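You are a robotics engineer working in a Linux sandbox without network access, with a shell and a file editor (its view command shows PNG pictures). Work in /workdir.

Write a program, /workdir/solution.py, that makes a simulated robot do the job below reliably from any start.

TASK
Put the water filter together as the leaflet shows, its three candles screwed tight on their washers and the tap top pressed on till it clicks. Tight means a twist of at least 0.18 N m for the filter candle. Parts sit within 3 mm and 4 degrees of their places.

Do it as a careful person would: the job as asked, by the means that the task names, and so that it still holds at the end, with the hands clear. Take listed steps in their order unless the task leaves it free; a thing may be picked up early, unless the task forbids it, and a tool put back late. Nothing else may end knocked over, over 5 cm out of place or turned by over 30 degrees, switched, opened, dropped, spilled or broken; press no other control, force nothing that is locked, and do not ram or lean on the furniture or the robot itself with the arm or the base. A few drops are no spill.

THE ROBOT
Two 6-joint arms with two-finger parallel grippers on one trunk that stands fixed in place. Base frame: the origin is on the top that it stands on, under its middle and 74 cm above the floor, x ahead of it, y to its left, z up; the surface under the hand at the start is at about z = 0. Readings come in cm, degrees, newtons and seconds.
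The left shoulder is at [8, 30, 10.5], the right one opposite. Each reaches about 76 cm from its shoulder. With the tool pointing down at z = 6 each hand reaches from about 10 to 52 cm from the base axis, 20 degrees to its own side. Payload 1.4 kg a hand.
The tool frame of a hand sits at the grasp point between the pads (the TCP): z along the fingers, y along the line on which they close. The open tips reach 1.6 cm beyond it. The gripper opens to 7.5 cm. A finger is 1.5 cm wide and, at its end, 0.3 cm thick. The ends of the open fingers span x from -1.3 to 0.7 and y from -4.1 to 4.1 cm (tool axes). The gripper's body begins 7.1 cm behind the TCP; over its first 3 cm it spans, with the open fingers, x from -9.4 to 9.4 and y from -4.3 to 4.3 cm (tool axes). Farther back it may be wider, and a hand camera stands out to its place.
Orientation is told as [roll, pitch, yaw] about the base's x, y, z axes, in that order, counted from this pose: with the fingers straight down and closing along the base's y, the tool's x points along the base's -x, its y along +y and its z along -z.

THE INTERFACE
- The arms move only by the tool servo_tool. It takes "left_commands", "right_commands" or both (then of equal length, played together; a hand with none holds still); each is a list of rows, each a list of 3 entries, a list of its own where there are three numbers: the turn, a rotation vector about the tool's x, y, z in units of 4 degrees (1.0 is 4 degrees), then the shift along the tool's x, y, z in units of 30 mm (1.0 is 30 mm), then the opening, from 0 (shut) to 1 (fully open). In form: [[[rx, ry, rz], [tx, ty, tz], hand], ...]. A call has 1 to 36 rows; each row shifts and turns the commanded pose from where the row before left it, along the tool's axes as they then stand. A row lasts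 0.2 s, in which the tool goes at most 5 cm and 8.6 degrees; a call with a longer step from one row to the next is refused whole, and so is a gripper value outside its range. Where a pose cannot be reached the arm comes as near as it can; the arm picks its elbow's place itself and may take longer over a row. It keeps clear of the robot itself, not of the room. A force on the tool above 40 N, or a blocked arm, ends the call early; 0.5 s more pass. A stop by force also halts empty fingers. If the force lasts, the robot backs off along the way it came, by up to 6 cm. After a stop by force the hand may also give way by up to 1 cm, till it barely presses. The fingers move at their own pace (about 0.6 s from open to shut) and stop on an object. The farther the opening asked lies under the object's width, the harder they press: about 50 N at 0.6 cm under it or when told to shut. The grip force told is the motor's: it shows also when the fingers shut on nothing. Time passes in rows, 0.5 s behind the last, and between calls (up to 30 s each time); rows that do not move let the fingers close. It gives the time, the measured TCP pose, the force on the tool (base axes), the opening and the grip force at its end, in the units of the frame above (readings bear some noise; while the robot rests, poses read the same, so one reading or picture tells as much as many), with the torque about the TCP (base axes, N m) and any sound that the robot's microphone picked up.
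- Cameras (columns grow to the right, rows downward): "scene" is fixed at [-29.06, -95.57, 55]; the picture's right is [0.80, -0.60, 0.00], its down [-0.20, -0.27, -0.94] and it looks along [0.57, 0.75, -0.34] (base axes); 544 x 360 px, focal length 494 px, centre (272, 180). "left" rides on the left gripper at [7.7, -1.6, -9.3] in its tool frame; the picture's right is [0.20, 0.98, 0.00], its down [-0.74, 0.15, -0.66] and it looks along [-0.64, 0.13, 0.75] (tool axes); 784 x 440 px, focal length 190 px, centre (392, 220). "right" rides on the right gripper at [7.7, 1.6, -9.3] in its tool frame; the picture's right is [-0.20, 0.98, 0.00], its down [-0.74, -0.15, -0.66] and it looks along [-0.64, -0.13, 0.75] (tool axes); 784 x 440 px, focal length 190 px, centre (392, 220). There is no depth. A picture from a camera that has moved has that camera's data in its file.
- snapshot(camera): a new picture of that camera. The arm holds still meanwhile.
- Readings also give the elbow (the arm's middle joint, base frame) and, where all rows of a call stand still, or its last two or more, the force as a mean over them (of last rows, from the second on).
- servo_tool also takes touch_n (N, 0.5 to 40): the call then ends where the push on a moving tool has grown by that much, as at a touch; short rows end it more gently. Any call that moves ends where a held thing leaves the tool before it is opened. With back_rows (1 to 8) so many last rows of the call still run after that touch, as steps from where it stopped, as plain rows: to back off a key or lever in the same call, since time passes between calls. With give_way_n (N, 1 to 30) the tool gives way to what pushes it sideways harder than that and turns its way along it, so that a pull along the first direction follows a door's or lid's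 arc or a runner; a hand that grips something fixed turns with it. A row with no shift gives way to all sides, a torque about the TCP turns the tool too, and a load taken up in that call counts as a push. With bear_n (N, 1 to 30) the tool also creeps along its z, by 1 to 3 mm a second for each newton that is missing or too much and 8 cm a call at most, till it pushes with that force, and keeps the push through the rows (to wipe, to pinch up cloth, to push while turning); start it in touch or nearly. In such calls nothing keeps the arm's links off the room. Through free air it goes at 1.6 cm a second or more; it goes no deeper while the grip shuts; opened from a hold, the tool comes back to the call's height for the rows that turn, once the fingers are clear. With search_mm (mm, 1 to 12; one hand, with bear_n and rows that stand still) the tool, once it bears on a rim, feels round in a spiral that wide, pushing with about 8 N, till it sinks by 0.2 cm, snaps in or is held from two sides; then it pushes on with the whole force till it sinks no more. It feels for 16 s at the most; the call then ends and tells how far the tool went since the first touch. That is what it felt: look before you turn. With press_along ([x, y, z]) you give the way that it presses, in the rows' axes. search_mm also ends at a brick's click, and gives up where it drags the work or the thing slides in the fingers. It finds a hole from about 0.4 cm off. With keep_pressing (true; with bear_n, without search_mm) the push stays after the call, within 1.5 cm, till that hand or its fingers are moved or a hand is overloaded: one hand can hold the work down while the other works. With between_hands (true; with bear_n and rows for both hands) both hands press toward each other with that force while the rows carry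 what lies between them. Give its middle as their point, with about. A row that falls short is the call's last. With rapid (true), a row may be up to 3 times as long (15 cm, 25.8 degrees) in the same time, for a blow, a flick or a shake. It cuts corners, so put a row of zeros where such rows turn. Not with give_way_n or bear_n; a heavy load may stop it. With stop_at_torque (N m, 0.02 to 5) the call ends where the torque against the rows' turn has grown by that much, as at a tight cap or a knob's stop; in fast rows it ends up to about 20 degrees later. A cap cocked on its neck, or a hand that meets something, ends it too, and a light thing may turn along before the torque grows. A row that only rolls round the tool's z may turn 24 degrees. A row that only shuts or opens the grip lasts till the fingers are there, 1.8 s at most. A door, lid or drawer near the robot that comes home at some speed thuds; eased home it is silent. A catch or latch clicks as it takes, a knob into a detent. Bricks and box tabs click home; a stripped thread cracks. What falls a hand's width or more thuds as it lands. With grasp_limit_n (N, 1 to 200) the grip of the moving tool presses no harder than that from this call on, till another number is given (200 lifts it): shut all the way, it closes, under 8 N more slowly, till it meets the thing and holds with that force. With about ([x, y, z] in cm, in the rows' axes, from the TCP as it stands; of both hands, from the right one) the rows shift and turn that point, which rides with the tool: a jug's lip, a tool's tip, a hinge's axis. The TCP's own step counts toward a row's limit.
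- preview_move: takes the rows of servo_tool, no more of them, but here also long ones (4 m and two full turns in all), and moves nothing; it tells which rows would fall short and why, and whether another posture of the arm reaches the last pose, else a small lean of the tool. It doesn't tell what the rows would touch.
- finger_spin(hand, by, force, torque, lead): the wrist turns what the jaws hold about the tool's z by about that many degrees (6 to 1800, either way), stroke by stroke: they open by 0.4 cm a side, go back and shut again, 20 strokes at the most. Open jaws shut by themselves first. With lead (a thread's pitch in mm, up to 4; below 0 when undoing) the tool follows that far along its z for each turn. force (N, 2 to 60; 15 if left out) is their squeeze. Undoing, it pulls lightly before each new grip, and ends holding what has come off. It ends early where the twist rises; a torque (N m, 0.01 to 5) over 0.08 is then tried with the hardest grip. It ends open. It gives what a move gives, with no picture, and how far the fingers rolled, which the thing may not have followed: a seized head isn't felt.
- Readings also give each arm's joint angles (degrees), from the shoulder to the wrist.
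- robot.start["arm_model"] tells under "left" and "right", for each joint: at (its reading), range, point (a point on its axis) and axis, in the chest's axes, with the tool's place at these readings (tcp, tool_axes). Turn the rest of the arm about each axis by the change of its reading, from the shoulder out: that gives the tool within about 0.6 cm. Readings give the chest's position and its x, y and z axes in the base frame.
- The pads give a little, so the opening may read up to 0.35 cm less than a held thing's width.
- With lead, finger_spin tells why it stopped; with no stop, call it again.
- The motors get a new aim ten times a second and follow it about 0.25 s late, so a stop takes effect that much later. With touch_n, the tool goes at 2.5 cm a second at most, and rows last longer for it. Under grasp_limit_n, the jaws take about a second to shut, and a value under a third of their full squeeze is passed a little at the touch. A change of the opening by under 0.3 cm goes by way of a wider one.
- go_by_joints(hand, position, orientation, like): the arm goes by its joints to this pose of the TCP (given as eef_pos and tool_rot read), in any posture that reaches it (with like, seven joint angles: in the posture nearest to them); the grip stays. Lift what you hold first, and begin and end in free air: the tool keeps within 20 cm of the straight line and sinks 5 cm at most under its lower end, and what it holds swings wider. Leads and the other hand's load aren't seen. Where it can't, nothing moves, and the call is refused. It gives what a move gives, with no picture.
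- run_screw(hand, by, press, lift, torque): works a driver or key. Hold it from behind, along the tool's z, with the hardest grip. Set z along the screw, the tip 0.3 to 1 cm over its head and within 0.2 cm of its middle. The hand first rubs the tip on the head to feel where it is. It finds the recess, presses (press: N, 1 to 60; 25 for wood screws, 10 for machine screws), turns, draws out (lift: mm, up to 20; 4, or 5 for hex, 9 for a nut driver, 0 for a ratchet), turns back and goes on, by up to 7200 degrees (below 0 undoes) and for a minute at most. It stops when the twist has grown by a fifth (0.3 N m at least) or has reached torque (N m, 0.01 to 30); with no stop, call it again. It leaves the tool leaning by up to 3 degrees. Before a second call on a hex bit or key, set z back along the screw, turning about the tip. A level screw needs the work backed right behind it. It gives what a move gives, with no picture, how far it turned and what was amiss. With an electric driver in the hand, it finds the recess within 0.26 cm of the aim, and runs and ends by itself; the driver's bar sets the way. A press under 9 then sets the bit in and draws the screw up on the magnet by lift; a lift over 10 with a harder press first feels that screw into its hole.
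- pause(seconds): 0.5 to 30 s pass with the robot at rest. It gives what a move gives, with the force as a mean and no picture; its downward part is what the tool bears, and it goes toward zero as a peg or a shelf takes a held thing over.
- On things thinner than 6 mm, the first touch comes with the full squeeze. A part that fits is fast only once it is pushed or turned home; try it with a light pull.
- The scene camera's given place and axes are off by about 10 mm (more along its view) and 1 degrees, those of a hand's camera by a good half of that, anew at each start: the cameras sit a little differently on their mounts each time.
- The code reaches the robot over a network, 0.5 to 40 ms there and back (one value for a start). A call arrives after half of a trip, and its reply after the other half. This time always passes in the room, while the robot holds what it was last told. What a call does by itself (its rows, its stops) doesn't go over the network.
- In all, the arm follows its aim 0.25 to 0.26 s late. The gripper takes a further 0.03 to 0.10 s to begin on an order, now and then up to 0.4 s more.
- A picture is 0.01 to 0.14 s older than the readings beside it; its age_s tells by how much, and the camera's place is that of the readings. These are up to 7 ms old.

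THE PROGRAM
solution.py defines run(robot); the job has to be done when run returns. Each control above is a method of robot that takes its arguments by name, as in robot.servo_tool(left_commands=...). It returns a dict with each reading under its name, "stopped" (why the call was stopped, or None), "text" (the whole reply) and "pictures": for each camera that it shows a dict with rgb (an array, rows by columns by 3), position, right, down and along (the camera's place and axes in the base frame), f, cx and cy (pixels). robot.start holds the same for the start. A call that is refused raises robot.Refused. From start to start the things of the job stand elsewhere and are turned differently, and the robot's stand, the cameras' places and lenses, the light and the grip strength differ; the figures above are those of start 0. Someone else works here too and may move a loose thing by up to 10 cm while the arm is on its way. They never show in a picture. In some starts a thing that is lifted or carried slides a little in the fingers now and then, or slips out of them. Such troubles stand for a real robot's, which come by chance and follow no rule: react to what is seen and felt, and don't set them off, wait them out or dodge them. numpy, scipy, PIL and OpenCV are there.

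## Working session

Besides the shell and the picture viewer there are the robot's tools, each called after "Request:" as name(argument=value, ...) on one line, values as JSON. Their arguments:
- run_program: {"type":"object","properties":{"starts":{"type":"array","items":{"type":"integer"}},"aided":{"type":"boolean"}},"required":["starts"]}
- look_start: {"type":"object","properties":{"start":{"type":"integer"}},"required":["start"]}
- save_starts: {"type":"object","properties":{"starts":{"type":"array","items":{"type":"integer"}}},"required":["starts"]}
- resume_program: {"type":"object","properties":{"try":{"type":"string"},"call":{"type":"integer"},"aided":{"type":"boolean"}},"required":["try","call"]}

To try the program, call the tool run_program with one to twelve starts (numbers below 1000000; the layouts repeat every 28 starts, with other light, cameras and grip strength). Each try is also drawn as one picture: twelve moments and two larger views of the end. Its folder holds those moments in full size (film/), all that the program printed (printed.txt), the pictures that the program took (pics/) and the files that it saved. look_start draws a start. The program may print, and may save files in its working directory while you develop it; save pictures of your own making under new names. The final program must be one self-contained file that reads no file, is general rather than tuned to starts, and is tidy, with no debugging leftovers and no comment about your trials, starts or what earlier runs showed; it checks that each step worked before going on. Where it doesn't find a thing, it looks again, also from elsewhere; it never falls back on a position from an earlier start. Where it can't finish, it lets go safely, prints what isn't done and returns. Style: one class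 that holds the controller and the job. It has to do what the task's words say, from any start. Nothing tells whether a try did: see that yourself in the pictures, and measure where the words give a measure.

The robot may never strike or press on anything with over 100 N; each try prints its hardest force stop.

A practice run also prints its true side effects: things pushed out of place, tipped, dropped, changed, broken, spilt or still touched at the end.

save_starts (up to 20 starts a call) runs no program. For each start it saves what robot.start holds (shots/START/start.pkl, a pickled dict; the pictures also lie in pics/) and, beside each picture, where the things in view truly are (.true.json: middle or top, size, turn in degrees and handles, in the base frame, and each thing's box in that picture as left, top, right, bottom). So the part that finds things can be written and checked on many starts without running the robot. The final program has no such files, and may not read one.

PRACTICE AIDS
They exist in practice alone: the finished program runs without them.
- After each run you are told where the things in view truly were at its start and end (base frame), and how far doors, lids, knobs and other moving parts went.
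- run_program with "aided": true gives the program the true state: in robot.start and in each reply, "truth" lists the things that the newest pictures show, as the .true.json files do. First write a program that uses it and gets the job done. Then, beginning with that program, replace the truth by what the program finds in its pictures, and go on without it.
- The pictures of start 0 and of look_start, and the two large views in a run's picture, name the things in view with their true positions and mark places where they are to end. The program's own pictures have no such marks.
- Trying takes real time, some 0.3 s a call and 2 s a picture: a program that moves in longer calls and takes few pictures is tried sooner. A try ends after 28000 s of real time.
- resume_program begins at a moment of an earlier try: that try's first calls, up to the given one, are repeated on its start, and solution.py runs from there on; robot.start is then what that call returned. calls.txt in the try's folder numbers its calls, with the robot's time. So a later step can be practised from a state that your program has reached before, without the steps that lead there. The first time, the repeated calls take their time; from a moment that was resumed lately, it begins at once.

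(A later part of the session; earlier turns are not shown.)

```bash
cd /workdir; cat src/e_seeing.py
```

```text
    # ------------------------------------------------------------ seeing

    def make_view(self, hand, picture):
        """Prepares a picture, with its exposure evened out, and its colour cast as far as the table top tells it."""
        view = Record(hand=hand, rgb=picture["rgb"].astype("f4"), focal=picture["f"], table=self.table,
                      centre=np.array([picture["cx"], picture["cy"]]) - 0.5)
        self.mask_robot(view)
        arm, pixels = self.arms[hand], grid(*[np.arange(9.0, n, 22) for n in view.free.shape[::-1]])
        camera, pixels = self.pose(arm.camera), pixels[unhidden(view, pixels)]
        expected, depth, _, _ = render(view, camera, self.scene(), pixels)
        seen, near = sample(view.rgb, pixels[None])[0] + 1, (expected != COLOURS[WALL]).any(1)
        gains, points = expected.sum(1) / seen.sum(1), camera[:3, 3] + depth[:, None] * rays_through(view, camera, pixels)
        mid_table = (expected == COLOURS[WOOD]).all(1) & (abs(points[:, :2] - [30, 0]) < [20, 40]).all(1)
        casts = (expected / seen / gains[:, None])[mid_table]
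        arm.casts = np.vstack([arm.casts, casts[abs(casts - 1).max(1) < 0.16]])[:5000]
        view.rgb *= np.median(arm.casts, 0) * np.clip(np.nanmedian(gains[near] if near.sum() > 60 else gains), 0.75, 2)
        view.tone = cv2.GaussianBlur(tone(view.rgb).astype("f4"), (0, 0), 0.6)
        return view

    def mask_robot(self, view):
        """Marks the pixels that this hand leaves free, and how far off an arm may show in them."""
        mount, mask = self.arms[view.hand].camera.pose, np.zeros(view.rgb.shape[:2], "u1")
        body = grid([-8, 1], [-4.5, 4.5], [-6.2, -12])
        roots = [np.vstack([piece, piece[4:] * [1, 1, 0] - [0, 0, 7]])
                 for piece in finger_pieces(self.reply[view.hand + "_finger_gap"])[1::2]]
        for piece in [body, *roots, *finger_pieces(self.reply[view.hand + "_finger_gap"])]:
            corners = project(view, apply(inv(mount), piece))
            cv2.fillConvexPoly(mask, cv2.convexHull(corners.round().astype("i4")), 1)
        view.free = cv2.erode(1 - mask, np.ones((7, 7), "u1"), borderValue=0).astype("f4")
        self.arms[view.hand].sight = Record(focal=view.focal, centre=view.centre, free=view.free)
        spheres = np.vstack([POLE_SPHERES] + [self.arm_spheres(hand, arm.q, hand != view.hand)
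                                              for hand, arm in self.arms.items()])
        rays = rays_through(view, np.eye(4), grid(*map(np.arange, np.array(mask.shape[::-1]) // 4)) * 4 + 1.5)
        centres = apply(inv(self.pose(self.arms[view.hand].camera)), spheres[:, :3])
        outside = (centres ** 2).sum(1) - (spheres[:, 3] + 1) ** 2
        along, outside = rays @ centres[outside > 0].T, outside[outside > 0]
        depth = np.where(along > np.sqrt(outside), along - np.sqrt(abs(along ** 2 - outside)), FAR).min(1)
        view.arms = depth.reshape(mask.shape[1] // 4, -1).T.repeat(4, 0).repeat(4, 1).astype("f4")

    def scene(self, without=None):
        return [(part.kind, self.pose(part)) for part in self.parts if part is not without]

    def find_mount(self, view):
        """Finds where the camera sits on the hand, from the outline of the fingers; at first, from many guesses."""
        camera, gap = self.arms[view.hand].camera, self.reply[view.hand + "_finger_gap"]
        M, J = self.relative(view.hand, camera)

        def fit_from(guess):
            start = M @ shift(*guess)
            return fit_edges(view, start, lambda D: finger_edges(view, inv(start @ D), gap), J @ self.covariance @ J.T)
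        guesses = grid(*[[0] if camera.found else [-1, 0, 1]] * 3)
        fit, guess = min(zip(map(fit_from, guesses), guesses), key=lambda tried: tried[0].misfit if tried[0] else 9)
        self.note("mount", view.hand, fit, guess)
        if fit and fit.share > 0.72:
            soften, camera.found = inv(np.eye(6) + fit.matrix @ spread(0.02, 0.2)), True
            self.learn(J, soften @ fit.matrix, soften @ (fit.vector + fit.matrix[:, :3] @ guess))
            self.mask_robot(view)

    def fit_part(self, view, part, doubt=0):
        """Fits a part where the estimate expects it, give or take the doubt; None if too little of it is in view."""
        camera = self.arms[view.hand].camera
        (M, J), C, others = self.relative(part, camera), self.pose(camera), self.scene(part)
        centre, radius = bounding_ball(part.kind)
        way = apply(inv(M), np.zeros(3)) - centre
        if apply(M, centre)[2] < 0.2 * norm(way) - radius or norm(way) > 50 + 6 * radius:
            return None
        blur = (0.012 + 0.0008 * norm(way)) * (1.5 if part.kind == "tank" else 1)
        noise = spread(blur, blur / radius / DEG)
        noise[:3, :3] += np.outer(way, way) * (blur / SOLIDS[part.kind][0, 3]) ** 2
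        noise = adjoint(shift(*centre)) @ noise @ adjoint(shift(*centre)).T
        prior = J @ self.covariance @ J.T + noise + doubt
        fit = fit_edges(view, M, lambda D: expected_edges(view, C, part.kind, C @ M @ D, others), prior)
        if fit:
            soften = inv(np.eye(6) + fit.matrix @ noise)
            fit.J, fit.matrix, fit.vector = J, soften @ fit.matrix, soften @ fit.vector
            fit.pose, fit.surprise = C @ M @ as_pose(fit.motion), fit.motion @ solve(prior, fit.motion)
            fit.colours = self.colour_share(view, C, part.kind, fit.pose, others)
            fit.askew = part.kind in PERIODS and fit.marks >= 10 and fit.marks_share < 0.45
            fit.good = fit.share > 0.6 and fit.colours > 0.6 and fit.surprise < 30 and not fit.askew
            fit.absent = fit.share < (0.3 if part.parent or part.kind == "base" else 0.45) or fit.colours < 0.45
        return fit

    def colour_share(self, view, camera, kind, T, others):
        """The share of a part's pixels that have the hue that they should."""
        centre, radius = bounding_ball(kind)
        around = grid(*[np.linspace(-radius, radius, 20)] * 2, [0])
        pixels = project(view, apply(inv(camera) @ T, centre) + around)
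        pixels = pixels[unhidden(view, pixels)]
        if len(pixels):
            colour, _, owner, _ = render(view, camera, [(kind, T)] + others, pixels)
            own = (owner == 0) & np.isfinite(colour[:, 0])
            if own.any():
                off = sample(view.tone, pixels[None, own])[0] - tone(colour[own])
                off[:, 0] *= np.where(off[:, 0] < 0, 0.5, 0.7)
                return (norm(off, axis=1) < 0.3 + 0.3 * abs(tone(colour[own])[:, 1])).mean()
        return 1.0

    def mishap(self, part):
        """How far a part may have slid in the fingers, been nudged on the table or missed its seat."""
        if isinstance(part.parent, str):
            pinch = adjoint(inv(part.pose) @ PINCH)
            return pinch @ spread([0.5, 0.05, 0.5], [1.5, 6, 1.5]) @ pinch.T
        return spread(0.6, [10, 10, 5]) if part.parent else on_level(part.kind, part.pose, 0.7, 5)

    def follow_part(self, view, part):
        """Brings a part up to date, allowing for a mishap if that explains the picture better."""
        fit = self.fit_part(view, part)
        near = norm(self.pose(part)[:3, 3] - self.pose(view.hand)[:3, 3]) < 16 + SOLIDS[part.kind][0, 3]
        held = isinstance(part.parent, str)
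        if fit and near and not part.seat and (not fit.good or fit.surprise > 12 or held and fit.share < 0.8):
            other = self.fit_part(view, part, self.mishap(part))
            if other and other.good and other.count > 0.6 * fit.count and other.share > max(
                    min(0.7 + 0.025 * held * other.surprise, 0.92), fit.share + (-0.03 if fit.surprise > 12 else 0.15)):
                self.note("mishap", part, fit, other)
                self.loosen(part, self.mishap(part))
                fit, part.upset = other, part.upset or not part.parent
        if fit and fit.good:
            self.learn(fit.J, fit.matrix, fit.vector)
        return fit

    def whole(self, part):
        """What has been put together counts as the base."""
        return self.all_of("base")[0] if part.seat else part

    def look(self, hand, picture=None):
        """Takes a picture and brings the parts in it up to date; view.fits tells how each fitted."""
        view = self.make_view(hand, picture or self.robot.snapshot(camera=hand)["pictures"][hand])
        if not self.arms[hand].held and (len(self.sightings) < 12 or not self.arms[hand].camera.found):
            self.find_mount(view)
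        order = sorted(self.parts, key=lambda p: -SOLIDS[p.kind][0, 3] + 5 * (p.kind == "tank"))
        view.fits = {part.at: self.follow_part(view, part) for part in order}
        for part in self.parts:
            fits = [view.fits[p.at] for p in self.parts if self.whole(p) is part and view.fits[p.at]]
            total, good = sum(fit.count for fit in fits), sum(fit.count for fit in fits if fit.good)
            if good > 0.2 * total:
                part.missed = 0
            elif sum(fit.count for fit in fits if fit.absent or fit.askew) > max(0.7 * total, 3 * SOLIDS[part.kind][0, 3]):
                part.missed, part.upset = part.missed + 1, True
        if len(self.parts) < sum(COUNTS.values()) or any(part.missed and not part.parent for part in self.parts):
            self.detect(view)
        self.note("look", hand, view)
        return view

    def colour_masks(self, view):
        """Pictures of where each colour shows, off the robot and the known parts."""
        bright, blue, red = np.moveaxis(view.tone, -1, 0)
        wood = (blue < -0.2) & (blue > -0.75) & (red > 0.045) & (red < 0.25)
        level, warmth = (np.median(bright[wood]), np.percentile(red[wood], 70)) if wood.any() else (2.0, 0.14)
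        masks = {"wood": wood, "surely wood": wood & (red > 0.62 * warmth),
                 "red": (red > 0.35) & (blue + 1.9 * red > -0.15), "blue": blue > 0.5,
                 "black": (bright < level - 0.13) & (abs(blue - 0.05) < 0.25),
                 "white": (bright > level + 0.06) & (abs(blue) < 0.2) & (red < 0.045),
                 "cream": (bright > level - 0.02) & (blue > -0.36) & (blue < 0.05) & (red < 0.55 * warmth),
                 "pale": (bright > level + 0.1) & (blue > -0.2) & (blue < 0.55),
                 "tinted": (blue > -0.1) & (blue < 0.5) & (abs(bright - level) < 0.18)}
        known, to_camera = np.zeros(wood.shape, "u1"), inv(self.pose(self.arms[view.hand].camera))
        circle = turn(2, np.arange(0, 360, 20))[:, :3, 0]
        for part in self.parts:
            for x, y, _, radius, *heights in SOLIDS[part.kind] if not self.whole(part).missed else []:
                seen = apply(to_camera @ self.pose(part), np.vstack([circle * radius + [x, y, z] for z in heights]))
                if seen[:, 2].min() > 0.5:
                    cv2.fillConvexPoly(known, cv2.convexHull(project(view, seen).round().astype("i4")), 1)
        masks["open"] = (view.free > 0) & (view.arms == FAR) & (known == 0)
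        return {name: (mask & masks["open"]).astype("f4") for name, mask in masks.items()}

    def from_above(self, view, camera, image, cells, height):
        seen = apply(inv(camera), np.dstack([cells, np.full(cells.shape[:2], height)]))
        return sample(image, project(view, seen), cv2.BORDER_CONSTANT)

    def likely_places(self, view, masks, mark):
        """Places on the table where the picture shows something like this mark."""
        colour, height, inner, outer = mark
        step, camera = np.clip(outer / 4, 0.3, 1), self.pose(self.arms[view.hand].camera)
        xs, ys = np.arange(-3, 74, step), np.arange(-55, 85, step)
        cells = grid(xs, ys).reshape(len(xs), len(ys), 2)
        radii = np.hypot(*np.meshgrid(*[np.arange(-7 - outer // step, 8 + outer // step) * step] * 2))
        ring, around = (radii >= inner) & (radii <= outer), (radii > 1.3 * outer) & (radii < 1.3 * outer + 3 * step)
        kernel = ring / ring.sum() - 0.8 * around / around.sum()
        score = cv2.filter2D(self.from_above(view, camera, masks[colour], cells, height), -1, kernel)
        score[norm(cells - camera[:2, 3], axis=-1) > min(2.5 * (camera[2, 3] - height), 35 + 4 * outer)] = 0
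        if outer < 3:
            # The drawings on the leaflet look like small parts.
            score *= sample(view.table, cells[..., ::-1] - TABLE[0, 0, ::-1]) > 0
        for _ in range(5 if outer < 3 else 3):
            best = np.unravel_index(score.argmax(), score.shape)
            if score[best] < 0.3:
                return
            yield cells[best]
            score[norm(cells - cells[best], axis=-1) < max(1.2 * outer, 3)] = 0

    def try_rest(self, view, part, centre, rest, shifts, degrees=6):
        """Fits a part that rests like this on the table, where its middle shows in line with the centre."""
        eye = self.pose(self.arms[view.hand].camera)[:3, 3]
        place = eye + (centre - eye) * (middle(part.kind, rest)[2] - eye[2]) / min(centre[2] - eye[2], -1)
        T = shift(*(place - middle(part.kind, rest))[:2], 0) @ rest
        self.put(part, None, T, on_level(part.kind, T, shifts, degrees * lies(T) + 2 * (degrees > 0)))
        return self.fit_part(view, part)

    def try_place(self, view, part, place, fallen):
        """Fits a part that may stand about here, turned any way, or rest in any way if it may have fallen."""
        slack = 0.3 + 0.15 * MARKS[part.kind][3] * (2 if part.kind == "tank" else 1) + 0.2 * fallen
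        centre = np.r_[place, (FALLEN_MARKS if fallen else MARKS)[part.kind][1]]
        if fallen:
            fits = [(self.try_rest(view, part, centre, rest, slack), rest) for rest in rests(part.kind)]
        else:
            fits = [(self.try_rest(view, part, np.r_[place, bounding_ball(part.kind)[0][2]], np.eye(4), slack, 0), np.eye(4))]
        fit, rest = max(fits, key=lambda tried: tried[0].colours - tried[0].misfit + 0.1 * np.log(tried[0].count)
                        + 0.05 * stands(tried[1]) if tried[0] else -9)
        if not fit or fit.share < 0.4:
            return None
        if part.kind in PERIODS:
            camera = self.pose(self.arms[view.hand].camera)
            rest = turn(2, heading(fit.pose[:2, 0]) + best_turn(view, camera, part.kind, fit.pose, self.scene(part)))
        fit = self.try_rest(view, part, middle(part.kind, fit.pose), rest, 0.5)
        if not fit or part.kind in PERIODS and (fit.marks < 14 or fit.marks_share < 0.62):
            return None
        return fit

    def adopt(self, part, fit):
        """Takes the pose of a part on the table from this fit alone."""
        self.loosen(part, on_level(part.kind, part.pose, 20, 20 * lies(part.pose)))
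        self.learn(fit.J, fit.matrix, fit.vector)

    def lost(self, kind):
        return [part for part in self.all_of(kind) if part.missed and not part.parent]

    def detect(self, view):
        """Searches a picture for the parts that are not known, or not where they were."""
        masks = self.colour_masks(view)
        for kind, mark in [*MARKS.items(), *FALLEN_MARKS.items()]:
            fallen = mark is not MARKS[kind]
            for place in self.likely_places(view, masks, mark) if not fallen or self.round else []:
                lost = self.lost(kind)
                if len(self.all_of(kind)) == COUNTS[kind] and not lost:
                    break
                if any(norm(place - ring[:2]) < ring[3] + SOLIDS[kind][0, 3] - 0.5
                       for p in self.parts if not p.parent and p not in lost for ring in solids(p.kind, p.pose)[:2]):
                    continue
                near = min(lost, key=lambda p: norm(p.pose[:2, 3] - place), default=None)
                if near and norm(near.pose[:2, 3] - place) > self.stray:
                    near = None
                if not near and len(self.all_of(kind)) == COUNTS[kind]:
                    continue
                free = set(range(2 * (ARM_ERRORS + 6), STATE_SIZE, 6)) - {p.at for p in self.parts}
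                part = near or Record(kind=kind, at=min(free), seat=None, upset=self.round > 0, tight=False)
                before = dict(vars(part)), self.covariance.copy()
                fit = self.try_place(view, part, place, fallen)
                self.note("try", view, part, place, fit)
                if fit and fit.good and min(fit.share, fit.colours) > 0.7 and fit.count > 9 + 0.7 * MARKS[kind][3] ** 2:
                    self.parts += [] if near else [part]
                    self.adopt(part, fit)
                    view.fits[part.at] = fit
                    masks = self.colour_masks(view)
                else:
                    vars(part).update(before[0])
                    self.covariance = before[1]

    def note(self, *what):
        pass

    def scan(self, hand, picture=None):
        """Looks, and keeps what the picture tells of the room."""
        view, arm = self.look(hand, picture), self.arms[hand]
        masks, camera = self.colour_masks(view), self.pose(arm.camera)
        self.sightings.append(Record(hand=hand, q=arm.q, round=self.round, focal=view.focal, centre=view.centre,
                                     wood=masks["wood"], surely=masks["surely wood"], open=masks["open"]))
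        shown = self.from_above(view, camera, masks["open"], TABLE, 0) > 0.9
        shown = shown * sharpness(norm(TABLE - camera[:2, 3], axis=-1), camera[2, 3])
        self.coverage = np.maximum(self.coverage, shown)
        if not self.round:
            self.map_room()
        return view

    def map_room(self, exploring=True):
        """Finds the side wall, and the heights of whatever else hides the table top."""
        levels = [0, 3, 6, 10, 15, 20]
        bare, shown, votes = np.zeros((len(levels), *TABLE.shape[:2]), bool), 0, 0
        for view in self.sightings:
            camera = self.true_frames(view.hand, view.q)[6] @ self.arms[view.hand].camera.pose
            near = norm(TABLE - camera[:2, 3], axis=-1) < 3 * camera[2, 3]
            shown = shown + (near & (self.from_above(view, camera, view.open, TABLE, 0) > 0.9))
            votes = votes + near * self.from_above(view, camera, view.surely - 0.5 * view.open, TABLE, 0)
            for i, level in enumerate(levels):
                bare[i] |= near & (self.from_above(view, camera, view.wood, TABLE, level) > 0.9)
        for part in self.parts:
            for x, y, _, radius, *_ in solids(part.kind, part.pose)[:3] if part.parent is None else []:
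                self.footprints |= norm(TABLE - (x, y), axis=-1) < radius + 2.5
        bare[0] = cv2.morphologyEx(bare[0].astype("u1"), cv2.MORPH_OPEN, np.ones((2, 2), "u1"))
        beside = TABLE[0, :, 1] >= 40
        self.wall = 40 + votes[15:75, beside].sum(0).cumsum().argmax()
        unknown = ~bare[0] & ~self.footprints & (TABLE[..., 0] > 15) & (TABLE[..., 1] < self.wall - 2)
        hidden = cv2.morphologyEx((unknown & (shown > 0)).astype("u1"), cv2.MORPH_OPEN, np.ones((5, 5), "u1")) > 0
        # What cannot be seen over, like the leaflet, is taken to lean back from its foot.
        slope = np.zeros(hidden.shape)
        for i in range(1, len(slope)):
            slope[i] = (slope[i - 1] + 1.55) * hidden[i]
        if exploring:
            slope[cv2.morphologyEx(unknown.astype("u1"), cv2.MORPH_OPEN, np.ones((9, 9), "u1")) > 0] = 18
        self.clutter = np.minimum(slope, np.where(bare.any(0), np.take(levels, bare.argmax(0)), 30))
        self.room = None
```

```bash
cd /workdir; cat src/f_moving.py
```

```text
    # ------------------------------------------------------------ keeping clear

    def arm_spheres(self, hand, q, with_hand=True, gap=None):
        """Spheres that fill an arm, links first, for one or many sets of joint readings."""
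        frames = self.true_frames(hand, q)
        groups = dict(LINK_SPHERES)
        if with_hand:
            groups[6] = hand_spheres(hand, self.arms[hand].gap if gap is None else gap)
        return np.concatenate([np.concatenate([apply(frames[i], s[:, :3]), np.broadcast_to(
            s[:, 3:], q.shape[:-1] + (len(s), 1))], -1) for i, s in groups.items()], -2)

    def clearance(self, hand, q, gap=None, load=None, ignore=(), fine=0.0):
        """Least distance of the arm and its load (part, pose in the hand) from everything else, for each q.

        In fine work the other arm is parked, and the fingers may come that much nearer than the rest.
        """
        spheres, links = self.arm_spheres(hand, q, True, gap), sum(map(len, LINK_SPHERES.values()))
        if load:
            shell = part_spheres(load[0].kind)
            spheres = np.hstack([spheres, np.dstack([apply(self.true_frames(hand, q)[6] @ load[1], shell[:, :3]),
                                                     np.tile(shell[:, 3], (len(q), 1))])])
        upper_arm, tool = spheres[:, None, :7], spheres[:, links:][:, ::-2, None]
        least = 0.45 * ((norm((tool - upper_arm)[..., :3], axis=-1) - tool[..., 3] - upper_arm[..., 3]).min((1, 2)) - 0.3)
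        least = np.minimum(least, abs(q[:, None] - self.arms[hand].refused).max(-1).min(1, initial=99) / 7 - 0.4)
        spheres = spheres[:, len(LINK_SPHERES[0]):]
        points, radii = spheres[..., :3], spheres[..., 3]
        gaps = np.minimum(points[..., 2] + 0.7 * (radii < 0.65), self.wall - 1.5 - points[..., 1])
        if self.room is None:
            self.room = distance_transform_edt(np.arange(1, 46) > self.clutter[..., None]) - 0.7
        cells = np.clip((points - [*TABLE[0, 0], 1]).round().astype(int), 0, np.array(self.room.shape) - 1)
        gaps = np.minimum(gaps, self.room[tuple(np.moveaxis(cells, -1, 0))] + 9 * (not self.clutter.any())) - radii
        other = OTHER[hand]
        balls = np.vstack([POLE_SPHERES, self.arm_spheres(other, PARKED[other] if fine else self.arms[other].q)])
        balls = balls[(balls[:, 3] > 1) | (np.arange(len(balls)) % 4 == 0)] + [0, 0, 0, 0.5]
        rings = [(x, y, -9, r, z - 0.8 * r, z + 0.8 * r, 0.6) for x, y, z, r in balls] + [(*foot, 1) for foot in FEET]
        for part in self.parts:
            if part not in ignore and part is not self.arms[hand].held and not (load and part is load[0]):
                doubt = np.array([0, 0, -20, 10, 0, 0]) * (part in self.sought)
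                rings += [(*ring, 1) for ring in solids(part.kind, self.pose(part)) + doubt]
        points, radii, gaps = points.reshape(-1, 3), radii.ravel(), gaps.ravel()
        for x, y, inner, outer, bottom, top, weight in rings:
            i = np.flatnonzero(abs(points[:, 1] - y) < outer + radii + 4 / weight)
            r, z = np.hypot(points[i, 0] - x, points[i, 1] - y), points[i, 2]
            dr, dz = np.maximum(inner - r, r - outer), np.maximum(bottom - z, z - top)
            distance = np.hypot(np.maximum(dr, 0), np.maximum(dz, 0)) + np.minimum(np.maximum(dr, dz), 0)
            gaps[i] = np.minimum(gaps[i], weight * (distance - radii[i]))
        gaps += (radii < 0.65) * np.clip(3 * gaps + 0.5, 0, fine)
        least = np.minimum(least, gaps.reshape(len(q), -1).min(1))
        return np.minimum(np.minimum(least, 0.6 * (joint_margin(q) - 1)), 4)

    def load(self, hand):
        held = self.arms[hand].held
        return held and (held, held.pose)

    def vias(self, hand, ends):
        """Joint angles that a path between two others might pass: above and between them, and close round them."""
        tools, rng, count = self.true_frames(hand, ends)[6], self.rng, 400
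        mix, side, (start, goal) = rng.random((3, count)), rng.integers(0, 2, count), ends[:, 0]
        swing = np.where(mix[0] < 0.5, ends[side, 0], start + (goal - start) * (2.6 * mix[0] - 1.45))
        radius = norm(tools[:, :2, 3] - shoulder(hand)[:2, 3], axis=1)[side] * np.where(mix[1] < 0.4, 1, 0.4 + 0.7 * mix[1])
        height = tools[side, 2, 3] + mix[2] ** 1.5 * (max(tools[:, 2, 3].max() + 8, 32) - tools[side, 2, 3])
        yaw = (heading(tools[:, :2, 1]) - 90 - ends[:, 0])[side] * (mix[0] < 0.4)
        tilt = np.minimum(lean(tools)[side] + rng.uniform(0, 1, count) ** 2 * 35, 65)
        far = self.joints_for(hand, shift(*shoulder(hand)[:2, 3], 0) @ turn(2, swing) @ shift(radius, 0, height)
                              @ tool_pose(yaw, tilt))
        up, back = np.array([(4, 0), (0, 4), (3, 3), (8, 0), (0, 8), (6, 6)]).T[..., None]
        behind = self.joints_for(hand, shift(0, 0, up) @ tools @ shift(0, 0, -back)).reshape(-1, 6)
        near = ends[side] + rng.normal([0, -10, 0, 0, 0, 0], [5, 10, 12, 18, 18, 15], (count, 6)) * mix[2, :, None]
        return [(behind, 12), (far, 80), (near, 50)]

    def route(self, hand, goal, spare):
        """Joint angles of the corners of a path to the goal's joint angles with this much room, if any."""
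        ends, load = np.array([self.arms[hand].q, goal]), self.load(hand)
        tools, at_ends = self.true_frames(hand, ends)[6], self.clearance(hand, ends, load=load)

        def roomy(qs):
            way = norm(self.true_frames(hand, qs)[6][:, None, :3, 3] - tools[:, :3, 3], axis=-1)
            return self.clearance(hand, qs, load=load) > np.minimum((at_ends - 0.3 + 0.08 * spare * way).min(1), spare)

        def passable(a, b):
            return roomy(np.linspace(a, b, int(travel(a, b) / 2))).all()
        if at_ends[1] < -0.5:
            return []
        if passable(*ends):
            return ends
        nodes = np.vstack([ends] + [qs[roomy(qs)][:most] for qs, most in self.vias(hand, ends)])
        lengths, checked = travel(nodes[:, None], nodes), set()
        for _ in range(400):
            before = dijkstra(lengths ** 1.1, indices=1, return_predecessors=True)[1]
            if before[0] < 0:
                break
            path = [0]
            while path[-1] != 1:
                path.append(before[path[-1]])
            for a, b in set(zip(path, path[1:])) - checked:
                if not passable(nodes[a], nodes[b]):
                    lengths[a, b] = lengths[b, a] = 0
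                    break
                checked.add((a, b))
            else:
                return nodes[path]
        return []

    # ------------------------------------------------------------ moving

    def play(self, hand, poses, **options):
        """Leads a hand through poses, given as its readings would be; tells why it was stopped, if it was."""
        arm = self.arms[hand]
        q = joint_angles(hand, np.array(poses)) - JOINT_MIDDLE
        poses = link_frames(hand, JOINT_MIDDLE + np.clip(q, -JOINT_RANGE - 1, JOINT_RANGE + 1))[6]
        poses = [pose for a, b in zip([arm.aim, *poses], poses) for pose in between(a, b, 4.8, 8.4)]
        for first in range(0, len(poses), 36):
            chunk = np.array(poses[first:first + 36])
            steps = [as_motion(step) for step in inv([arm.aim, *chunk[:-1]]) @ chunk]
            rows = [[(s[3:] / (4 * DEG)).tolist(), (s[:3] / 3).tolist(), float(arm.gap / FULL_GAP)] for s in steps]
            try:
                reply = self.robot.servo_tool(**{hand + "_commands": rows}, **options)
            except self.robot.Refused as refusal:
                raise Setback("a move was refused (%s)" % refusal)
            self.take_reading(reply, hand, joint_angles(hand, chunk))
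            stopped = reply["stopped"] or "out of reach" in reply["text"] and "out of reach"
            arm.aim = self.read_pose(hand) if stopped else chunk[-1]
            if stopped == "out of reach":
                arm.refused = np.vstack([arm.refused, arm.q])
            if arm.held and not arm.gap and not self.grips(hand):
                raise Setback("the %s has slipped out of the fingers" % arm.held.kind)
            if stopped:
                return stopped
        return None

    def grips(self, hand):
        return abs(self.reply[hand + "_finger_gap"] - self.arms[hand].hold.width + 0.1) < 0.4

    def go(self, hand, goal):
        """Takes the tool to the pose by a free path."""
        arm, q = self.arms[hand], self.joints_for(hand, goal)
        corners = next(filter(len, (self.route(hand, q, spare) for spare in (1.8, 1.3, 0.9))), None)
        if corners is None:
            arm.refused = np.vstack([arm.refused, q])
            raise Setback("no free path for the %s hand" % hand)
        corners, poses = np.vstack([joint_angles(hand, arm.aim), corners[1:] + arm.trim]), []
        for a, b in zip(corners, corners[1:]):
            fine = link_frames(hand, np.linspace(a, b, 13))[6]
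            steps = np.array([as_motion(step) for step in inv(fine[:-1]) @ fine[1:]])
            rows = 12 * 1.57 * max(norm(steps[:, :3], axis=1).max() / 3, norm(steps[:, 3:], axis=1).max() / (6.5 * DEG))
            share = (1 - np.cos(np.linspace(0, np.pi, int(rows) + 3)[1:, None])) / 2
            poses += list(link_frames(hand, a + share * (b - a))[6])
        stopped = self.play(hand, poses)
        if stopped or norm((self.read_pose(hand) - arm.aim)[:3, 3]) > 2:
            raise Setback("the %s hand did not arrive (%s)" % (hand, stopped))
        self.note_trailing(hand)

    def line(self, hand, goal, step=1.0):
        """Readings along a straight line to the pose, in steps of at most this length."""
        arm = self.arms[hand]
        end = link_frames(hand, self.joints_for(hand, goal) + arm.trim)[6]
        return between(arm.aim, end, step, min(6 * step, 7))

    def slide(self, hand, goal, step=1.0, **options):
        return self.play(hand, self.line(hand, goal, step), **options)

    def settle(self, hand, goal, within=1.3):
        """Slides to the pose through free air."""
        stopped = self.slide(hand, goal)
        self.note("settle", hand, goal)
        self.insist_on_arrival(hand, goal, 0 if stopped else within)
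        self.note_trailing(hand)

    def insist_on_arrival(self, hand, goal, within):
        """A pose that the hand is kept from is shunned from then on."""
        arm = self.arms[hand]
        if norm((self.pose(hand) - goal)[:3, 3]) > within:
            arm.refused, arm.trim = np.vstack([arm.refused, self.joints_for(hand, goal)]), np.zeros(6)
            raise Setback("the %s hand was held up" % hand)

    def note_trailing(self, hand):
        """The soft joints rest a little off their aim; later moves allow for that."""
        arm = self.arms[hand]
        off = norm((link_frames(hand, arm.q + arm.trim)[6] - arm.aim)[:3, 3])
        arm.trim += np.clip(1.5 * off, 0.3, 0.8) * np.clip(joint_angles(hand, arm.aim) - arm.q - arm.trim, -2, 2)

    def set_gap(self, hand, gap, **options):
        self.arms[hand].gap = gap
        self.play(hand, [self.arms[hand].aim], **options)

    def clear_of(self, hand, T, distance):
        """Of the poses that far behind or above T, the one with the freest straight way."""
        level, share = shift(*T[:3, 3]) @ turn(2, heading(T[:2, 1]) - 90), np.array([[0.35], [0.7], [1]])
        slope, tilt = grid(np.arange(10, 91, 16), [0, 6, 12, -6]).T
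        poses = (level @ shift(-distance * share * np.cos(slope * DEG), 0, distance * share * np.sin(slope * DEG))
                 @ turn(1, -tilt * share) @ inv(level) @ T)
        free = self.clearance(hand, self.joints_for(hand, poses.reshape(-1, 4, 4)), load=self.load(hand), fine=0.6)
        free = np.minimum(free, 2).reshape(3, -1)
        return poses[-1, (free.mean(0) + free.min(0) - abs(slope + lean(T) - 90) / 150 - abs(tilt) / 50).argmax()]

    def rise(self, hand, height):
        """Straight up, tilting outward no more than the joints need."""
        start, poses = self.pose(hand), []
        outward = turn(2, self.arms[hand].q[0])
        tilts = outward @ turn(1, -np.arange(0, 50.0)) @ inv(outward)
        for z in np.linspace(start[2, 3], height, 12)[1:]:
            q = self.joints_for(hand, shift(*start[:2, 3], z) @ tilts @ shift(*-start[:3, 3]) @ start)
            poses.append(link_frames(hand, q[np.minimum(joint_margin(q), 6).argmax()])[6])
        self.play(hand, poses)

    def stations(self, hand, spots):
        """Tool poses for rows of swing, radius, height and yaw, each as upright as the joints allow."""
        swing, radius, height, yaw = spots.T[..., None]
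        T = (shift(*shoulder(hand)[:2, 3], 0) @ turn(2, swing) @ shift(radius, 0, height)
             @ tool_pose(yaw, np.arange(-8, 56, 5.0)))
        q = joint_angles(hand, T @ inv(as_pose(self.arms[hand].errors[42:])))
        return T[np.arange(len(T)), np.minimum(joint_margin(q), 9).argmax(1)]

    def look_for(self, wanted, hands=SIDES):
        """Scans from the place that best shows the table cells with these weights."""
        some = (wanted > 0.001) & (TABLE % 3 == 0).all(-1)
        cells, weights, covered = TABLE[some], wanted[some], self.coverage[some]
        options = []
        for hand in hands:
            arm = self.arms[hand]
            tools = self.stations(hand, grid(np.arange(-90, 91, 15), [17, 25, 33, 42, 50], [14, 19, 25], [-40, 0, 40]))
            cameras = tools @ arm.camera.pose
            seen = apply(inv(cameras), np.c_[cells, np.ones(len(cells))])
            way, height = cameras[:, None, :2, 3] - cells, cameras[:, 2, 3, None]
            shown = sample(arm.sight.free, project(arm.sight, seen) * 1.1 - 0.1 * arm.sight.centre, cv2.BORDER_CONSTANT)
            for kind, T in self.scene():
                if SOLIDS[kind][0, 3] > 2:
                    along = np.clip(((T[:2, 3] - cells) * way).sum(-1) / (way ** 2).sum(-1), 0,
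                                    (T[2, 3] + SOLIDS[kind][:, 5].max()) / height)
                    shown *= norm(cells + along[..., None] * way - T[:2, 3], axis=-1) > SOLIDS[kind][0, 3]
            q = self.joints_for(hand, tools)
            better = np.maximum(shown * sharpness(norm(way, axis=-1), height) - 0.9 * covered, 0)
            gain = better @ weights / (1 + abs(q - arm.q).max(1) / 300)
            for earlier in self.sightings:
                gain[(abs(q - earlier.q).max(1) < 8) & (earlier.hand == hand) & (earlier.round == self.round)] *= 0.3
            free = np.flatnonzero(self.clearance(hand, q, load=self.load(hand)) > 2.5)
            options += [(gain[i], hand, tools[i]) for i in free]
        for _, hand, tool in sorted(options, key=lambda option: -option[0])[:6]:
            try:
                self.go(hand, tool)
            except Setback:
                continue
            self.scan(hand)
            return

    def survey(self):
        """Looks round until all parts are found and both cameras have seen them from several sides."""
        for hand in SIDES:
            self.scan(hand, self.robot.start["pictures"][hand])
        for hand in SIDES:
            self.rise(hand, 24)
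            self.scan(hand)
        for count in range(24):
            if count >= 6 and sum(not part.missed for part in self.parts) == sum(COUNTS.values()):
                break
            self.look_for(self.unseen(), [list(SIDES)[count % 2]] if count < 6 else SIDES)
        self.map_room(exploring=False)
        self.table *= (self.clutter == 0) & (TABLE[..., 1] < self.wall)

    def unseen(self):
        """How little each cell of the table within reach has been seen in this round of looking."""
        x, y = np.moveaxis(TABLE, -1, 0)
        cells = (x > 0) & (x < 68) & (y > -40) & (y < self.wall) & (np.hypot(x - 6, abs(y) - 30) > 9)
        for part in self.parts:
            if not part.parent and not part.missed:
                cells &= norm(TABLE - part.pose[:2, 3], axis=-1) > SOLIDS[part.kind][0, 3] + 1.5
        return cells * (1.05 - self.coverage) * (1 - 0.8 * (self.clutter > 0))

    def search(self, kind):
        """Looks from new places, in widening circles round where a part of this kind was, until all are seen."""
        self.round, self.coverage = self.round + 1, np.zeros(TABLE.shape[:2])
        for count in range(18):
            self.sought, self.stray = self.lost(kind), STRAY + 3 * count
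            if not self.sought and len(self.all_of(kind)) == COUNTS[kind]:
                break
            near = sum(np.exp(-(norm(TABLE - part.pose[:2, 3], axis=-1) / self.stray) ** 2) for part in self.sought)
            self.look_for(self.unseen() * (near + 0.01))
        self.sought, self.stray = [], STRAY
        if all(part.seat or part in self.lost(kind) for part in self.all_of(kind)):
            raise Setback("the %s is nowhere to be seen" % kind, gravity=5)

    def hidden(self, part, eyes):
        """How much of the line from each eye to a part runs through other parts."""
        line = np.linspace(middle(part.kind, self.pose(part)), eyes, 12)[..., None, :]
        rings = np.vstack([solids(kind, T) for kind, T in self.scene(part)]) + [0, 0, 0, 0.8, -0.8, 0.8]
        inside = norm(line[..., :2] - rings[:, :2], axis=-1) < rings[:, 3]
        return (inside & (line[..., 2] > rings[:, 4]) & (line[..., 2] < rings[:, 5])).any(-1).mean(0)

    def inspect(self, hand, part, sideways=False):
        """Looks at a part from another side, if asked as squarely across its axis as can be."""
        T, radius, arm = self.pose(part), bounding_ball(part.kind)[1], self.arms[hand]
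        centre = middle(part.kind, T)
        away, tilt, back = grid(np.arange(-90, 91, 15), np.arange(-10, 71, 10), radius + np.array([2, 4, 8])).T
        tools = shift(*centre) @ tool_pose(heading(centre - shoulder(hand)[:3, 3]) + away, tilt) @ shift(-2.5, 0, -back)
        q, eyes = self.joints_for(hand, tools), (tools @ arm.camera.pose)[:, :3, 3]
        worth = np.minimum(norm(q - arm.q, axis=1), 40) + self.rng.uniform(0, 20, len(q))
        worth += 100 * np.minimum(self.clearance(hand, q, load=self.load(hand)), 2.2)
        if radius < 6:
            worth -= 100 * np.sqrt(self.hidden(part, eyes))
        if sideways:
            worth -= 100 * abs(unit(eyes - centre) @ T[:3, 2]) + 3 * back
        else:
            worth -= 0.3 * abs(tilt - 10) + abs(back - 4 - radius)
        self.go(hand, tools[worth.argmax()])
        return self.look(hand)

    def nearer_hand(self, part):
        return "left" if self.pose(part)[1, 3] > -5 else "right"

    def study(self, part):
        """Tells from several sides in which way a part that may have been upset has come to rest."""
        hand, ways, misfits = self.nearer_hand(part), rests(part.kind), []
        self.park(OTHER[hand])
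        for count in range(6):
            view, before = self.inspect(hand, part, sideways=True), part.pose
            fits = [self.try_rest(view, part, middle(part.kind, before), rest, 0.4) for rest in ways]
            if not any(fit and fit.good for fit in fits):
                self.put(part, None, before, on_level(part.kind, before, 0.7, 5))
                if count > 2 * len(misfits):
                    part.missed = 1
                    raise Setback("the %s is not where it was" % part.kind)
                continue
            misfits.append([fit.misfit if fit else 2 for fit in fits])
            total = np.sum(misfits, 0)
            best = total.argmin()
            fit = self.try_rest(view, part, middle(part.kind, before), ways[best], 0.4)
            self.note("study", part, view, fits, total)
            if fit and fit.good:
                self.adopt(part, fit)
                if len(misfits) > 1 and total[ways[:, :3, 2] @ ways[best, :3, 2] < 0.7].min() > total[best] + 0.4:
                    break
        part.upset = False

    def is_parked(self, hand):
        return abs(self.arms[hand].q - PARKED[hand]).max() < 4

    def busy_hand(self):
        return max(SIDES, key=lambda hand: norm(self.arms[hand].q - PARKED[hand]))

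    def park(self, hand):
        """Folds an arm away, which leaves the table to the other."""
        if not self.is_parked(hand):
            self.go(hand, self.true_frames(hand, PARKED[hand])[6])
```

```bash
cd /workdir; cat src/g_planning.py src/h_handling.py
```

```text
    # ------------------------------------------------------------ choosing grips

    def ease(self, hand, part, hold, tools, rises):
        """How freely the hand can hold the part with each tool pose, raised by these heights (below 0: not at all)."""
        ease = np.full(len(tools), 2.0)
        for up in rises:
            i = np.flatnonzero(ease > 0)
            q = self.joints_for(hand, shift(0, 0, up) @ tools[i])
            i, q = i[joint_margin(q) > 1], q[joint_margin(q) > 1]
            before, ease = ease[i], np.full(len(ease), -1.0)
            if len(i):
                ease[i] = np.minimum(before, self.clearance(hand, q, hold.width + hold.play, ignore=[part], fine=1.4))
        away = (heading(tools[:, :2, 1]) - heading(tools[:, :2, 3] - shoulder(hand)[:2, 3]) + 90) % 360 - 180
        comfort = 1 - (abs(away) / 150) ** 1.5 - abs(lean(tools) - 14) / 100
        return np.where(ease > 0, ease * (0.6 + 0.4 * comfort) * (1 - abs(tools[:, 2, 1])), -1)

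    def grip_eases(self, hand, part, T, rises, leaning=False):
        """The ease for each stance, tilt and yaw of the grip, with the part at T.

        Only a part that has fallen over is held with the fingers leaning back.
        """
        hold = HOLDS[part.kind]
        ways = stances(hold, leaning)
        way, tilts, yaws = grid(np.arange(len(ways)), TILTS, YAWS).T
        tools = squared(T) @ turn(2, yaws) @ grip_pose(hold, tilts, *ways[way.astype(int)].T)
        tried = ((tilts >= 0) | lies(self.pose(part))) & (tools[:, 2, 2] < -0.2) & (abs(tools[:, 2, 1]) < 0.35)
        eases = np.full(len(tools), -1.0)
        eases[tried] = self.ease(hand, part, hold, tools[tried], rises)
        return eases.reshape(-1, len(TILTS), len(YAWS))

    def pick_eases(self, hand, part):
        T = self.pose(part)
        return self.grip_eases(hand, part, T, self.rises(part, part.parent), not part.parent and stands(T))

    def rises(self, part, on):
        """The least and the greatest height at which a part is held over the part it goes on (None: the table)."""
        return [0, 4] if on is None else [0.3, 10.5 if part.kind == "tank" else SEATS[part.kind].entry + 2]

    def best_grip(self, hand, part, picks, places, turned=None):
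        """The easiest way to take a part and to set it down, given the ease of each."""
        both = np.minimum(picks[..., None], places[:, :, None]) + 0.2 * (picks[..., None] + places[:, :, None])
        if turned is not None:
            both[:, :, abs((YAWS - YAWS[:, None] - turned + 60) % 120 - 60) > 5] = -9
        way, tilt, pick, _ = np.unravel_index(both.argmax(), both.shape)
        hold, ease = HOLDS[part.kind], min(both.max() / 1.4, picks[way, tilt, pick] + 0.2)
        side, roll = stances(hold, True)[way]
        grip, square = (turn(2, YAWS[pick]) @ grip_pose(hold, TILTS[tilt], side, r) for r in (roll, 0))
        return Record(hand=hand, part=part, ease=ease, hold=hold, grip=grip, square=square)

    def side_plan(self, part):
        """The easiest grip across the middle of a part that lies, or that stands on its head and is to lie."""
        T, hold = self.pose(part), SIDE_HOLDS[part.kind]
        tilts, yaws, skews = (grid(TILTS, heading(T[:2, 2]) + np.array([0, 180]), np.linspace(-1, 1, 9) * hold.skew)
                              if lies(T) else grid(TILTS, YAWS, [0])).T
        tools, square = (shift(*middle(part.kind, T)[:2], 0) @ turn(2, yaws + skew) @ grip_pose(hold, tilts)
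                         for skew in (skews, 0))
        worth = 1 - abs(tilts - 10) / 150 - abs(skews) / 80 if lies(T) else np.minimum(abs(tilts) / 32, 1) ** 2
        eases = np.array([self.ease(hand, part, hold, tools, self.rises(part, None)) * worth for hand in SIDES])
        hand, best = np.unravel_index(eases.argmax(), eases.shape)
        return Record(hand=list(SIDES)[hand], part=part, ease=eases.max(), hold=hold, spot=None,
                      grip=inv(squared(T)) @ tools[best], square=inv(squared(T)) @ square[best])

    def lying_seat(self, hand, part):
        """A place and a direction to lay the held part in, from which it can be taken to its seat.

        Where the hand cannot tilt far enough, the part is let go at a slant, from which it tips over.
        """
        kind, (x, _, z), best = part.kind, part.pose[:3, 2], (0.2, None)
        level, seat = np.degrees(np.arctan(-z / x)), self.next_seat(kind)
        flat, slanted = (on_table(kind, tool_pose(YAWS[::2], tilt) @ part.pose) for tilt in (level, np.clip(level, -34, 30)))
        places = self.supposing(part, flat[0], lambda: {h: self.seat_eases(h, part, seat) for h in SIDES})

        def onward():
            return max(0.25, *(self.best_grip(h, part, self.pick_eases(h, part), places[h]).ease for h in SIDES))
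        for spot in shift(*self.free_spots(part)[:40].T, 0):
            eases = self.ease(hand, part, self.arms[hand].hold, spot @ slanted @ inv(part.pose), self.rises(part, None))
            for i in np.flatnonzero(eases > best[0]):
                worth = min(eases[i], self.supposing(part, spot @ flat[i], onward))
                if worth > best[0]:
                    best = worth, Record(on=None, pose=spot @ slanted[i], rest=spot @ flat[i])
            if best[0] > 1:
                break
        return best[1]

    def seat_eases(self, hand, part, seat):
        """Like grip_eases at the seat, where a canted part makes up for a hand that is tilted too little."""
        upright = self.grip_eases(hand, part, self.seat_pose(seat), self.rises(part, seat.on))
        eases = upright.copy()
        for steps in range(1, SEATS[part.kind].cant // 4 + 1):
            eases[:, :-steps] = np.maximum(eases[:, :-steps], upright[:, steps:] * cant_worth(part.kind, 4 * steps))
        return eases

    def direct_plan(self, part, seat):
        turned = heading(self.seat_pose(seat)[:2, 0]) - heading(self.pose(part)[:2, 0]) if part.kind == "deck" else None
        plans = [self.best_grip(hand, part, self.pick_eases(hand, part), self.seat_eases(hand, part, seat), turned)
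                 for hand in SIDES]
        return max(plans, key=lambda plan: plan.ease + 0.3 * (plan.hand == "left" and plan.ease > 0.9))

    def free_spots(self, part):
        """Places on the table with room round them for the part, the best first."""
        room = distance_transform_edt((self.clutter == 0) & (TABLE[..., 1] < self.wall) & (TABLE[..., 0] > 14))
        for other in self.parts:
            for x, y, _, radius, *_ in solids(other.kind, other.pose) if other is not part and not other.parent else []:
                room = np.minimum(room, norm(TABLE - (x, y), axis=-1) - radius)
        room = room[::3, ::3] - max(SOLIDS[part.kind][0, 3], bounding_ball(part.kind)[0][2])
        spots, room = TABLE[::3, ::3][room > 2.5], room[room > 2.5]
        way = norm(spots - self.pose(part)[:2, 3], axis=1) + 2 * abs(norm(spots - [6, 30], axis=1) - 40)
        return spots[np.argsort(way / 10 - np.minimum(room, 6))]

    def supposing(self, part, T, question):
        """The answer to the question if the part rested on the table at this pose."""
        before, (part.parent, part.pose) = (part.parent, part.pose), (None, T)
        answer = question()
        part.parent, part.pose = before
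        return answer

    def relay_plan(self, part, worth):
        """A way to stand the part at another spot, for which the function tells how much that is worth."""
        picks, best = {hand: self.pick_eases(hand, part) for hand in SIDES}, Record(ease=-9)
        hands = [hand for hand in SIDES if picks[hand].max() > 0]
        for spot in self.free_spots(part)[:60] if hands else []:
            plan = max((self.best_grip(hand, part, picks[hand], self.grip_eases(
                hand, part, shift(*spot, 0), self.rises(part, None))) for hand in hands), key=lambda plan: plan.ease)
            if plan.ease > best.ease + 0.05:
                plan.ease, plan.spot = min(plan.ease, self.supposing(part, shift(*spot, 0), worth)), spot
                best = max(best, plan, key=lambda plan: plan.ease)
            if best.ease > 1.2:
                break
        return best

    def easing_move(self, part, seat):
        """The best move that makes a part easier to fit: of the part itself, or of another that is in the way."""
        def access():
            return max(self.pick_eases(hand, part).max() for hand in SIDES)
        moves, now = [self.relay_plan(part, lambda: self.direct_plan(part, seat).ease)], access()
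        if not stands(self.pose(part)) and moves[0].ease < 0.7:
            moves.append(self.side_plan(part))
        for other in self.parts if now < 0.8 else []:
            if (other is not part and not other.parent and other.kind != "base"
                    and self.supposing(other, shift(-99, 0, 0), access) > now + 0.4):
                moves.append(self.relay_plan(other, access))
        return max(moves, key=lambda move: move.ease)

    def turn_seat(self, hand, part, seat):
        """Turns and cants the seat the way that suits the hand that holds the part; gives the ease of that."""
        yaws, cants = grid(np.arange(0, 360, 120 if part.kind == "deck" and seat.on else 5),
                           np.arange(0, SEATS[part.kind].cant + 1 if seat.on else 1, 4)).T
        toward = turn(2, heading(part.pose[1, :2]) - 90) @ shift(0, 0, SEATS[part.kind].entry)
        raised = shift(0, 0, SOLIDS[part.kind][:, 3].max() * np.sin(cants * DEG))
        poses = shift(*seat.place) @ turn(2, yaws) @ toward @ raised @ turn(1, -cants) @ inv(toward)
        tools = self.pose(seat.on) @ poses @ inv(part.pose)
        ease = self.ease(hand, part, self.arms[hand].hold, tools, self.rises(part, seat.on))
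        best = (ease * cant_worth(part.kind, cants)).argmax()
        seat.pose, seat.rest = poses[best], shift(*seat.place) @ turn(2, yaws[best])
        return ease.max()

    # ------------------------------------------------------------ taking and placing

    def confirm(self, hand, *parts):
        """Looks, and insists that these parts are where they are thought to be."""
        parts = [self.whole(part) for part in parts if part]
        before = [self.pose(part) for part in parts]
        for part in parts:
            part.missed = 0
        self.look(hand)
        for part, T in zip(parts, before):
            if part.missed or norm((self.pose(part) - T)[:3, 3]) > 2:
                raise Setback("the %s is not where it was" % part.kind)

    def come_near(self, hand, goal, *parts):
        """Goes to the goal (a function of the estimate), with a look at the parts on the way."""
        stops = [shift(0, 0, up) @ goal() @ shift(0, 0, -back) for up, back in ((6, 5), (3, 7), (0, 9), (9, 0), (0, 5))]
        free = self.clearance(hand, self.joints_for(hand, np.array(stops)), load=self.load(hand)) > 1.5
        if free.any() and norm((self.pose(hand) - goal())[:3, 3]) > 12:
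            self.go(hand, stops[free.argmax()])
            self.confirm(hand, *parts)
        self.go(hand, goal())
        self.confirm(hand, *parts)

    def pick(self, plan):
        """Takes a part and lifts it."""
        hand, part, arm, hold = plan.hand, plan.part, self.arms[plan.hand], plan.hold
        lift = self.rises(part, part.parent)[-1]

        def tool(up):
            return shift(0, 0, up) @ squared(self.pose(part)) @ plan.grip
        self.park(OTHER[hand])
        arm.hold, arm.gap = hold, hold.width + hold.play
        above = min(SOLIDS[part.kind][:, 5].max() - hold.low + 2, lift) if stands(self.pose(part)) else lift
        self.come_near(hand, lambda: tool(above), part)
        self.settle(hand, tool(0.2))
        self.confirm(hand, part)
        for _ in range(3):
            if norm((self.pose(hand) - tool(0))[:3, 3]) > 0.13:
                self.settle(hand, tool(0))
        self.insist_on_arrival(hand, tool(0), 0.4)
        if hold.low < 0.5:
            self.slide(hand, tool(-0.6), 0.3)
        self.set_gap(hand, 0)
        self.note("shut", hand, part)
        if not self.grips(hand):
            part.missed, part.upset = 1, True
            raise Setback("the fingers missed the %s" % part.kind)
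        self.attach(part, hand)
        arm.held, part.pose = part, inv(plan.square) @ plan.grip @ part.pose
        self.centre_in_fingers(part)
        part.gripped = part.pose
        self.settle(hand, shift(0, 0, lift) @ self.pose(hand), within=3)
        self.confirm(hand, part)

    def centre_in_fingers(self, part):
        """Closing fingers draw a part to their middle, and shake it a little."""
        pinch = inv(part.pose) @ PINCH
        self.loosen(part, adjoint(pinch) @ spread([0.05, 0.3, 0.05], [2, 1.2, 2]) @ adjoint(pinch).T)
        point, across = np.r_[unit(pinch[:2, 3]) * HOLDS[part.kind].radius, pinch[2, 3]], part.pose[1, :3]
        row, off = np.r_[across, np.cross(point, across)], apply(part.pose, point)[1]
        self.learn(self.relative(part, part.parent)[1], np.outer(row, row) / 0.05 ** 2, -row * off / 0.05 ** 2)

    def seat_pose(self, seat, up=0.0):
        return self.pose(seat.on) @ shift(0, 0, up) @ seat.pose

    def off_seat(self, part, seat):
        """The small motion that leads from the seat to the part."""
        return as_motion(inv(self.seat_pose(seat)) @ self.pose(part))

    def hover(self, hand, part, seat):
        """Brings the held part over its seat."""
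        top = self.rises(part, seat.on)[-1]
        self.come_near(hand, lambda: self.seat_pose(seat, top) @ inv(part.pose), seat.on and part, seat.on)

    def line_up(self, hand, part, seat, up):
        """Holds the part that high over its seat, and in line with it."""
        self.settle(hand, self.seat_pose(seat, up) @ inv(part.pose))
        self.confirm(hand, part, seat.on)
        for _ in range(3):
            self.note("hover", hand, part, seat)
            if norm(self.off_seat(part, seat)[:2]) < 0.11:
                break
            self.settle(hand, self.seat_pose(seat, up) @ inv(part.pose))

    def lower(self, hand, part, seat, up, wiggle=0.0):
        """Aims the part at that height over its seat, circling if asked; gives the height that it reaches."""
        poses = self.line(hand, self.seat_pose(seat, up) @ inv(part.pose), 0.3)
        if wiggle:
            share = np.linspace(0, 1, 21)
            radius, angle = wiggle * np.minimum(1, np.minimum(2 * share, 8 - 8 * share)), 5 * np.pi * share
            poses += list(shift(radius * np.cos(angle), radius * np.sin(angle), 0) @ poses[-1])
        stopped = self.play(hand, poses)
        self.note("lower", hand, part, seat, up, wiggle)
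        if stopped:
            raise Setback("the %s hand was stopped (%s)" % (hand, stopped))
        return self.off_seat(part, seat)[2]

    def insert(self, hand, part, seat):
        """Leads the part down into its seat; where it stays on the rim, it is eased in or lifted and led in anew."""
        entry = SEATS[part.kind].entry
        for _ in range(4):
            self.line_up(hand, part, seat, entry + 0.55)
            for up in np.linspace(entry, -0.35, 2 + int(entry + 0.2))[1:]:
                if not any(self.lower(hand, part, seat, up, wiggle) < max(up + 0.35, 0.2) for wiggle in (0, 0.3, 0.5)):
                    break
            if self.off_seat(part, seat)[2] < max(0.2, entry / 4):
                return
            self.look(hand)
        raise Setback("the %s does not go in" % part.kind)

    def press_till_click(self, hand, part, seat):
        for up in (-0.7, -1.1, -1.6, -2.2):
            if "snap" in self.heard:
                return
            self.lower(hand, part, seat, up)
        if "snap" not in self.heard:
            raise Setback("the %s does not click" % part.kind)

    def release(self, hand, part, seat):
        """Takes the push off a part and lets go of it."""
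        arm = self.arms[hand]
        self.slide(hand, self.pose(hand))
        self.set_gap(hand, arm.hold.width + arm.hold.play)
        arm.held, seat.pose = None, seat.rest
        self.put(part, seat.on, seat.pose, spread(0.25, [3, 3, 1]) if seat.on else on_level(part.kind, seat.pose, 0.3, 2))
        if seat.on:
            self.loosen_stack(0.05)

    def draw_back(self, hand):
        self.settle(hand, self.clear_of(hand, self.pose(hand), 3.5), within=2.2)

    def loosen_stack(self, by):
        """Allows for the filter having been nudged along the table."""
        self.loosen(self.all_of("base")[0], spread([by, by, 0], [0, 0, 9 * by]))

    def sits_right(self, hand, part, seat):
        """Tells, if need be from several sides, whether a part that was let go sits as it should."""
        self.draw_back(hand)
        for count in range(4):
            fit = (self.inspect(hand, part) if count else self.look(hand)).fits[part.at]
            off = self.off_seat(part, seat)
            self.note("seated", hand, part, seat)
            right = norm(off[:2]) < 0.35 and off[2] < 0.2 and norm(off[3:5]) < 1.2 * DEG + 0.1 / SOLIDS[part.kind][0, 3]
            if right and fit and fit.good:
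                break
        if part.missed and part.kind != "tank":
            self.lose(part)
            return False
        if right:
            matrix = inv(spread([0.06, 0.06, 0.02], [0.2, 0.2, 90]))
            self.learn(self.relative(part, seat.on)[1], matrix, -matrix @ off)
        return right

    def lose(self, part):
        """Takes it that the part has fallen on the table."""
        below = shift(*self.pose(part)[:2, 3], 0)
        self.put(part, None, below, on_level(part.kind, below, 0.3, 2))
        part.missed, part.upset = 2, True

    def set_down(self, hand, part, spot=None):
        """Puts the held part on the table: at this spot, or at the first free one that the hand gets at."""
        if self.arms[hand].hold is HOLDS[part.kind]:
            seats = (make_seat(None, (*at, 0)) for at in (self.free_spots(part) if spot is None else [spot]))
            seat = next((seat for seat in seats if self.turn_seat(hand, part, seat) > 0.4), None)
        else:
            seat = self.lying_seat(hand, part)
        if not seat:
            raise Setback("there is no room to set the %s down" % part.kind)
        self.hover(hand, part, seat)
        self.lower(hand, part, seat, -0.3)
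        self.release(hand, part, seat)
        part.upset = lies(part.pose)
        self.draw_back(hand)
        self.confirm(hand, part)
```

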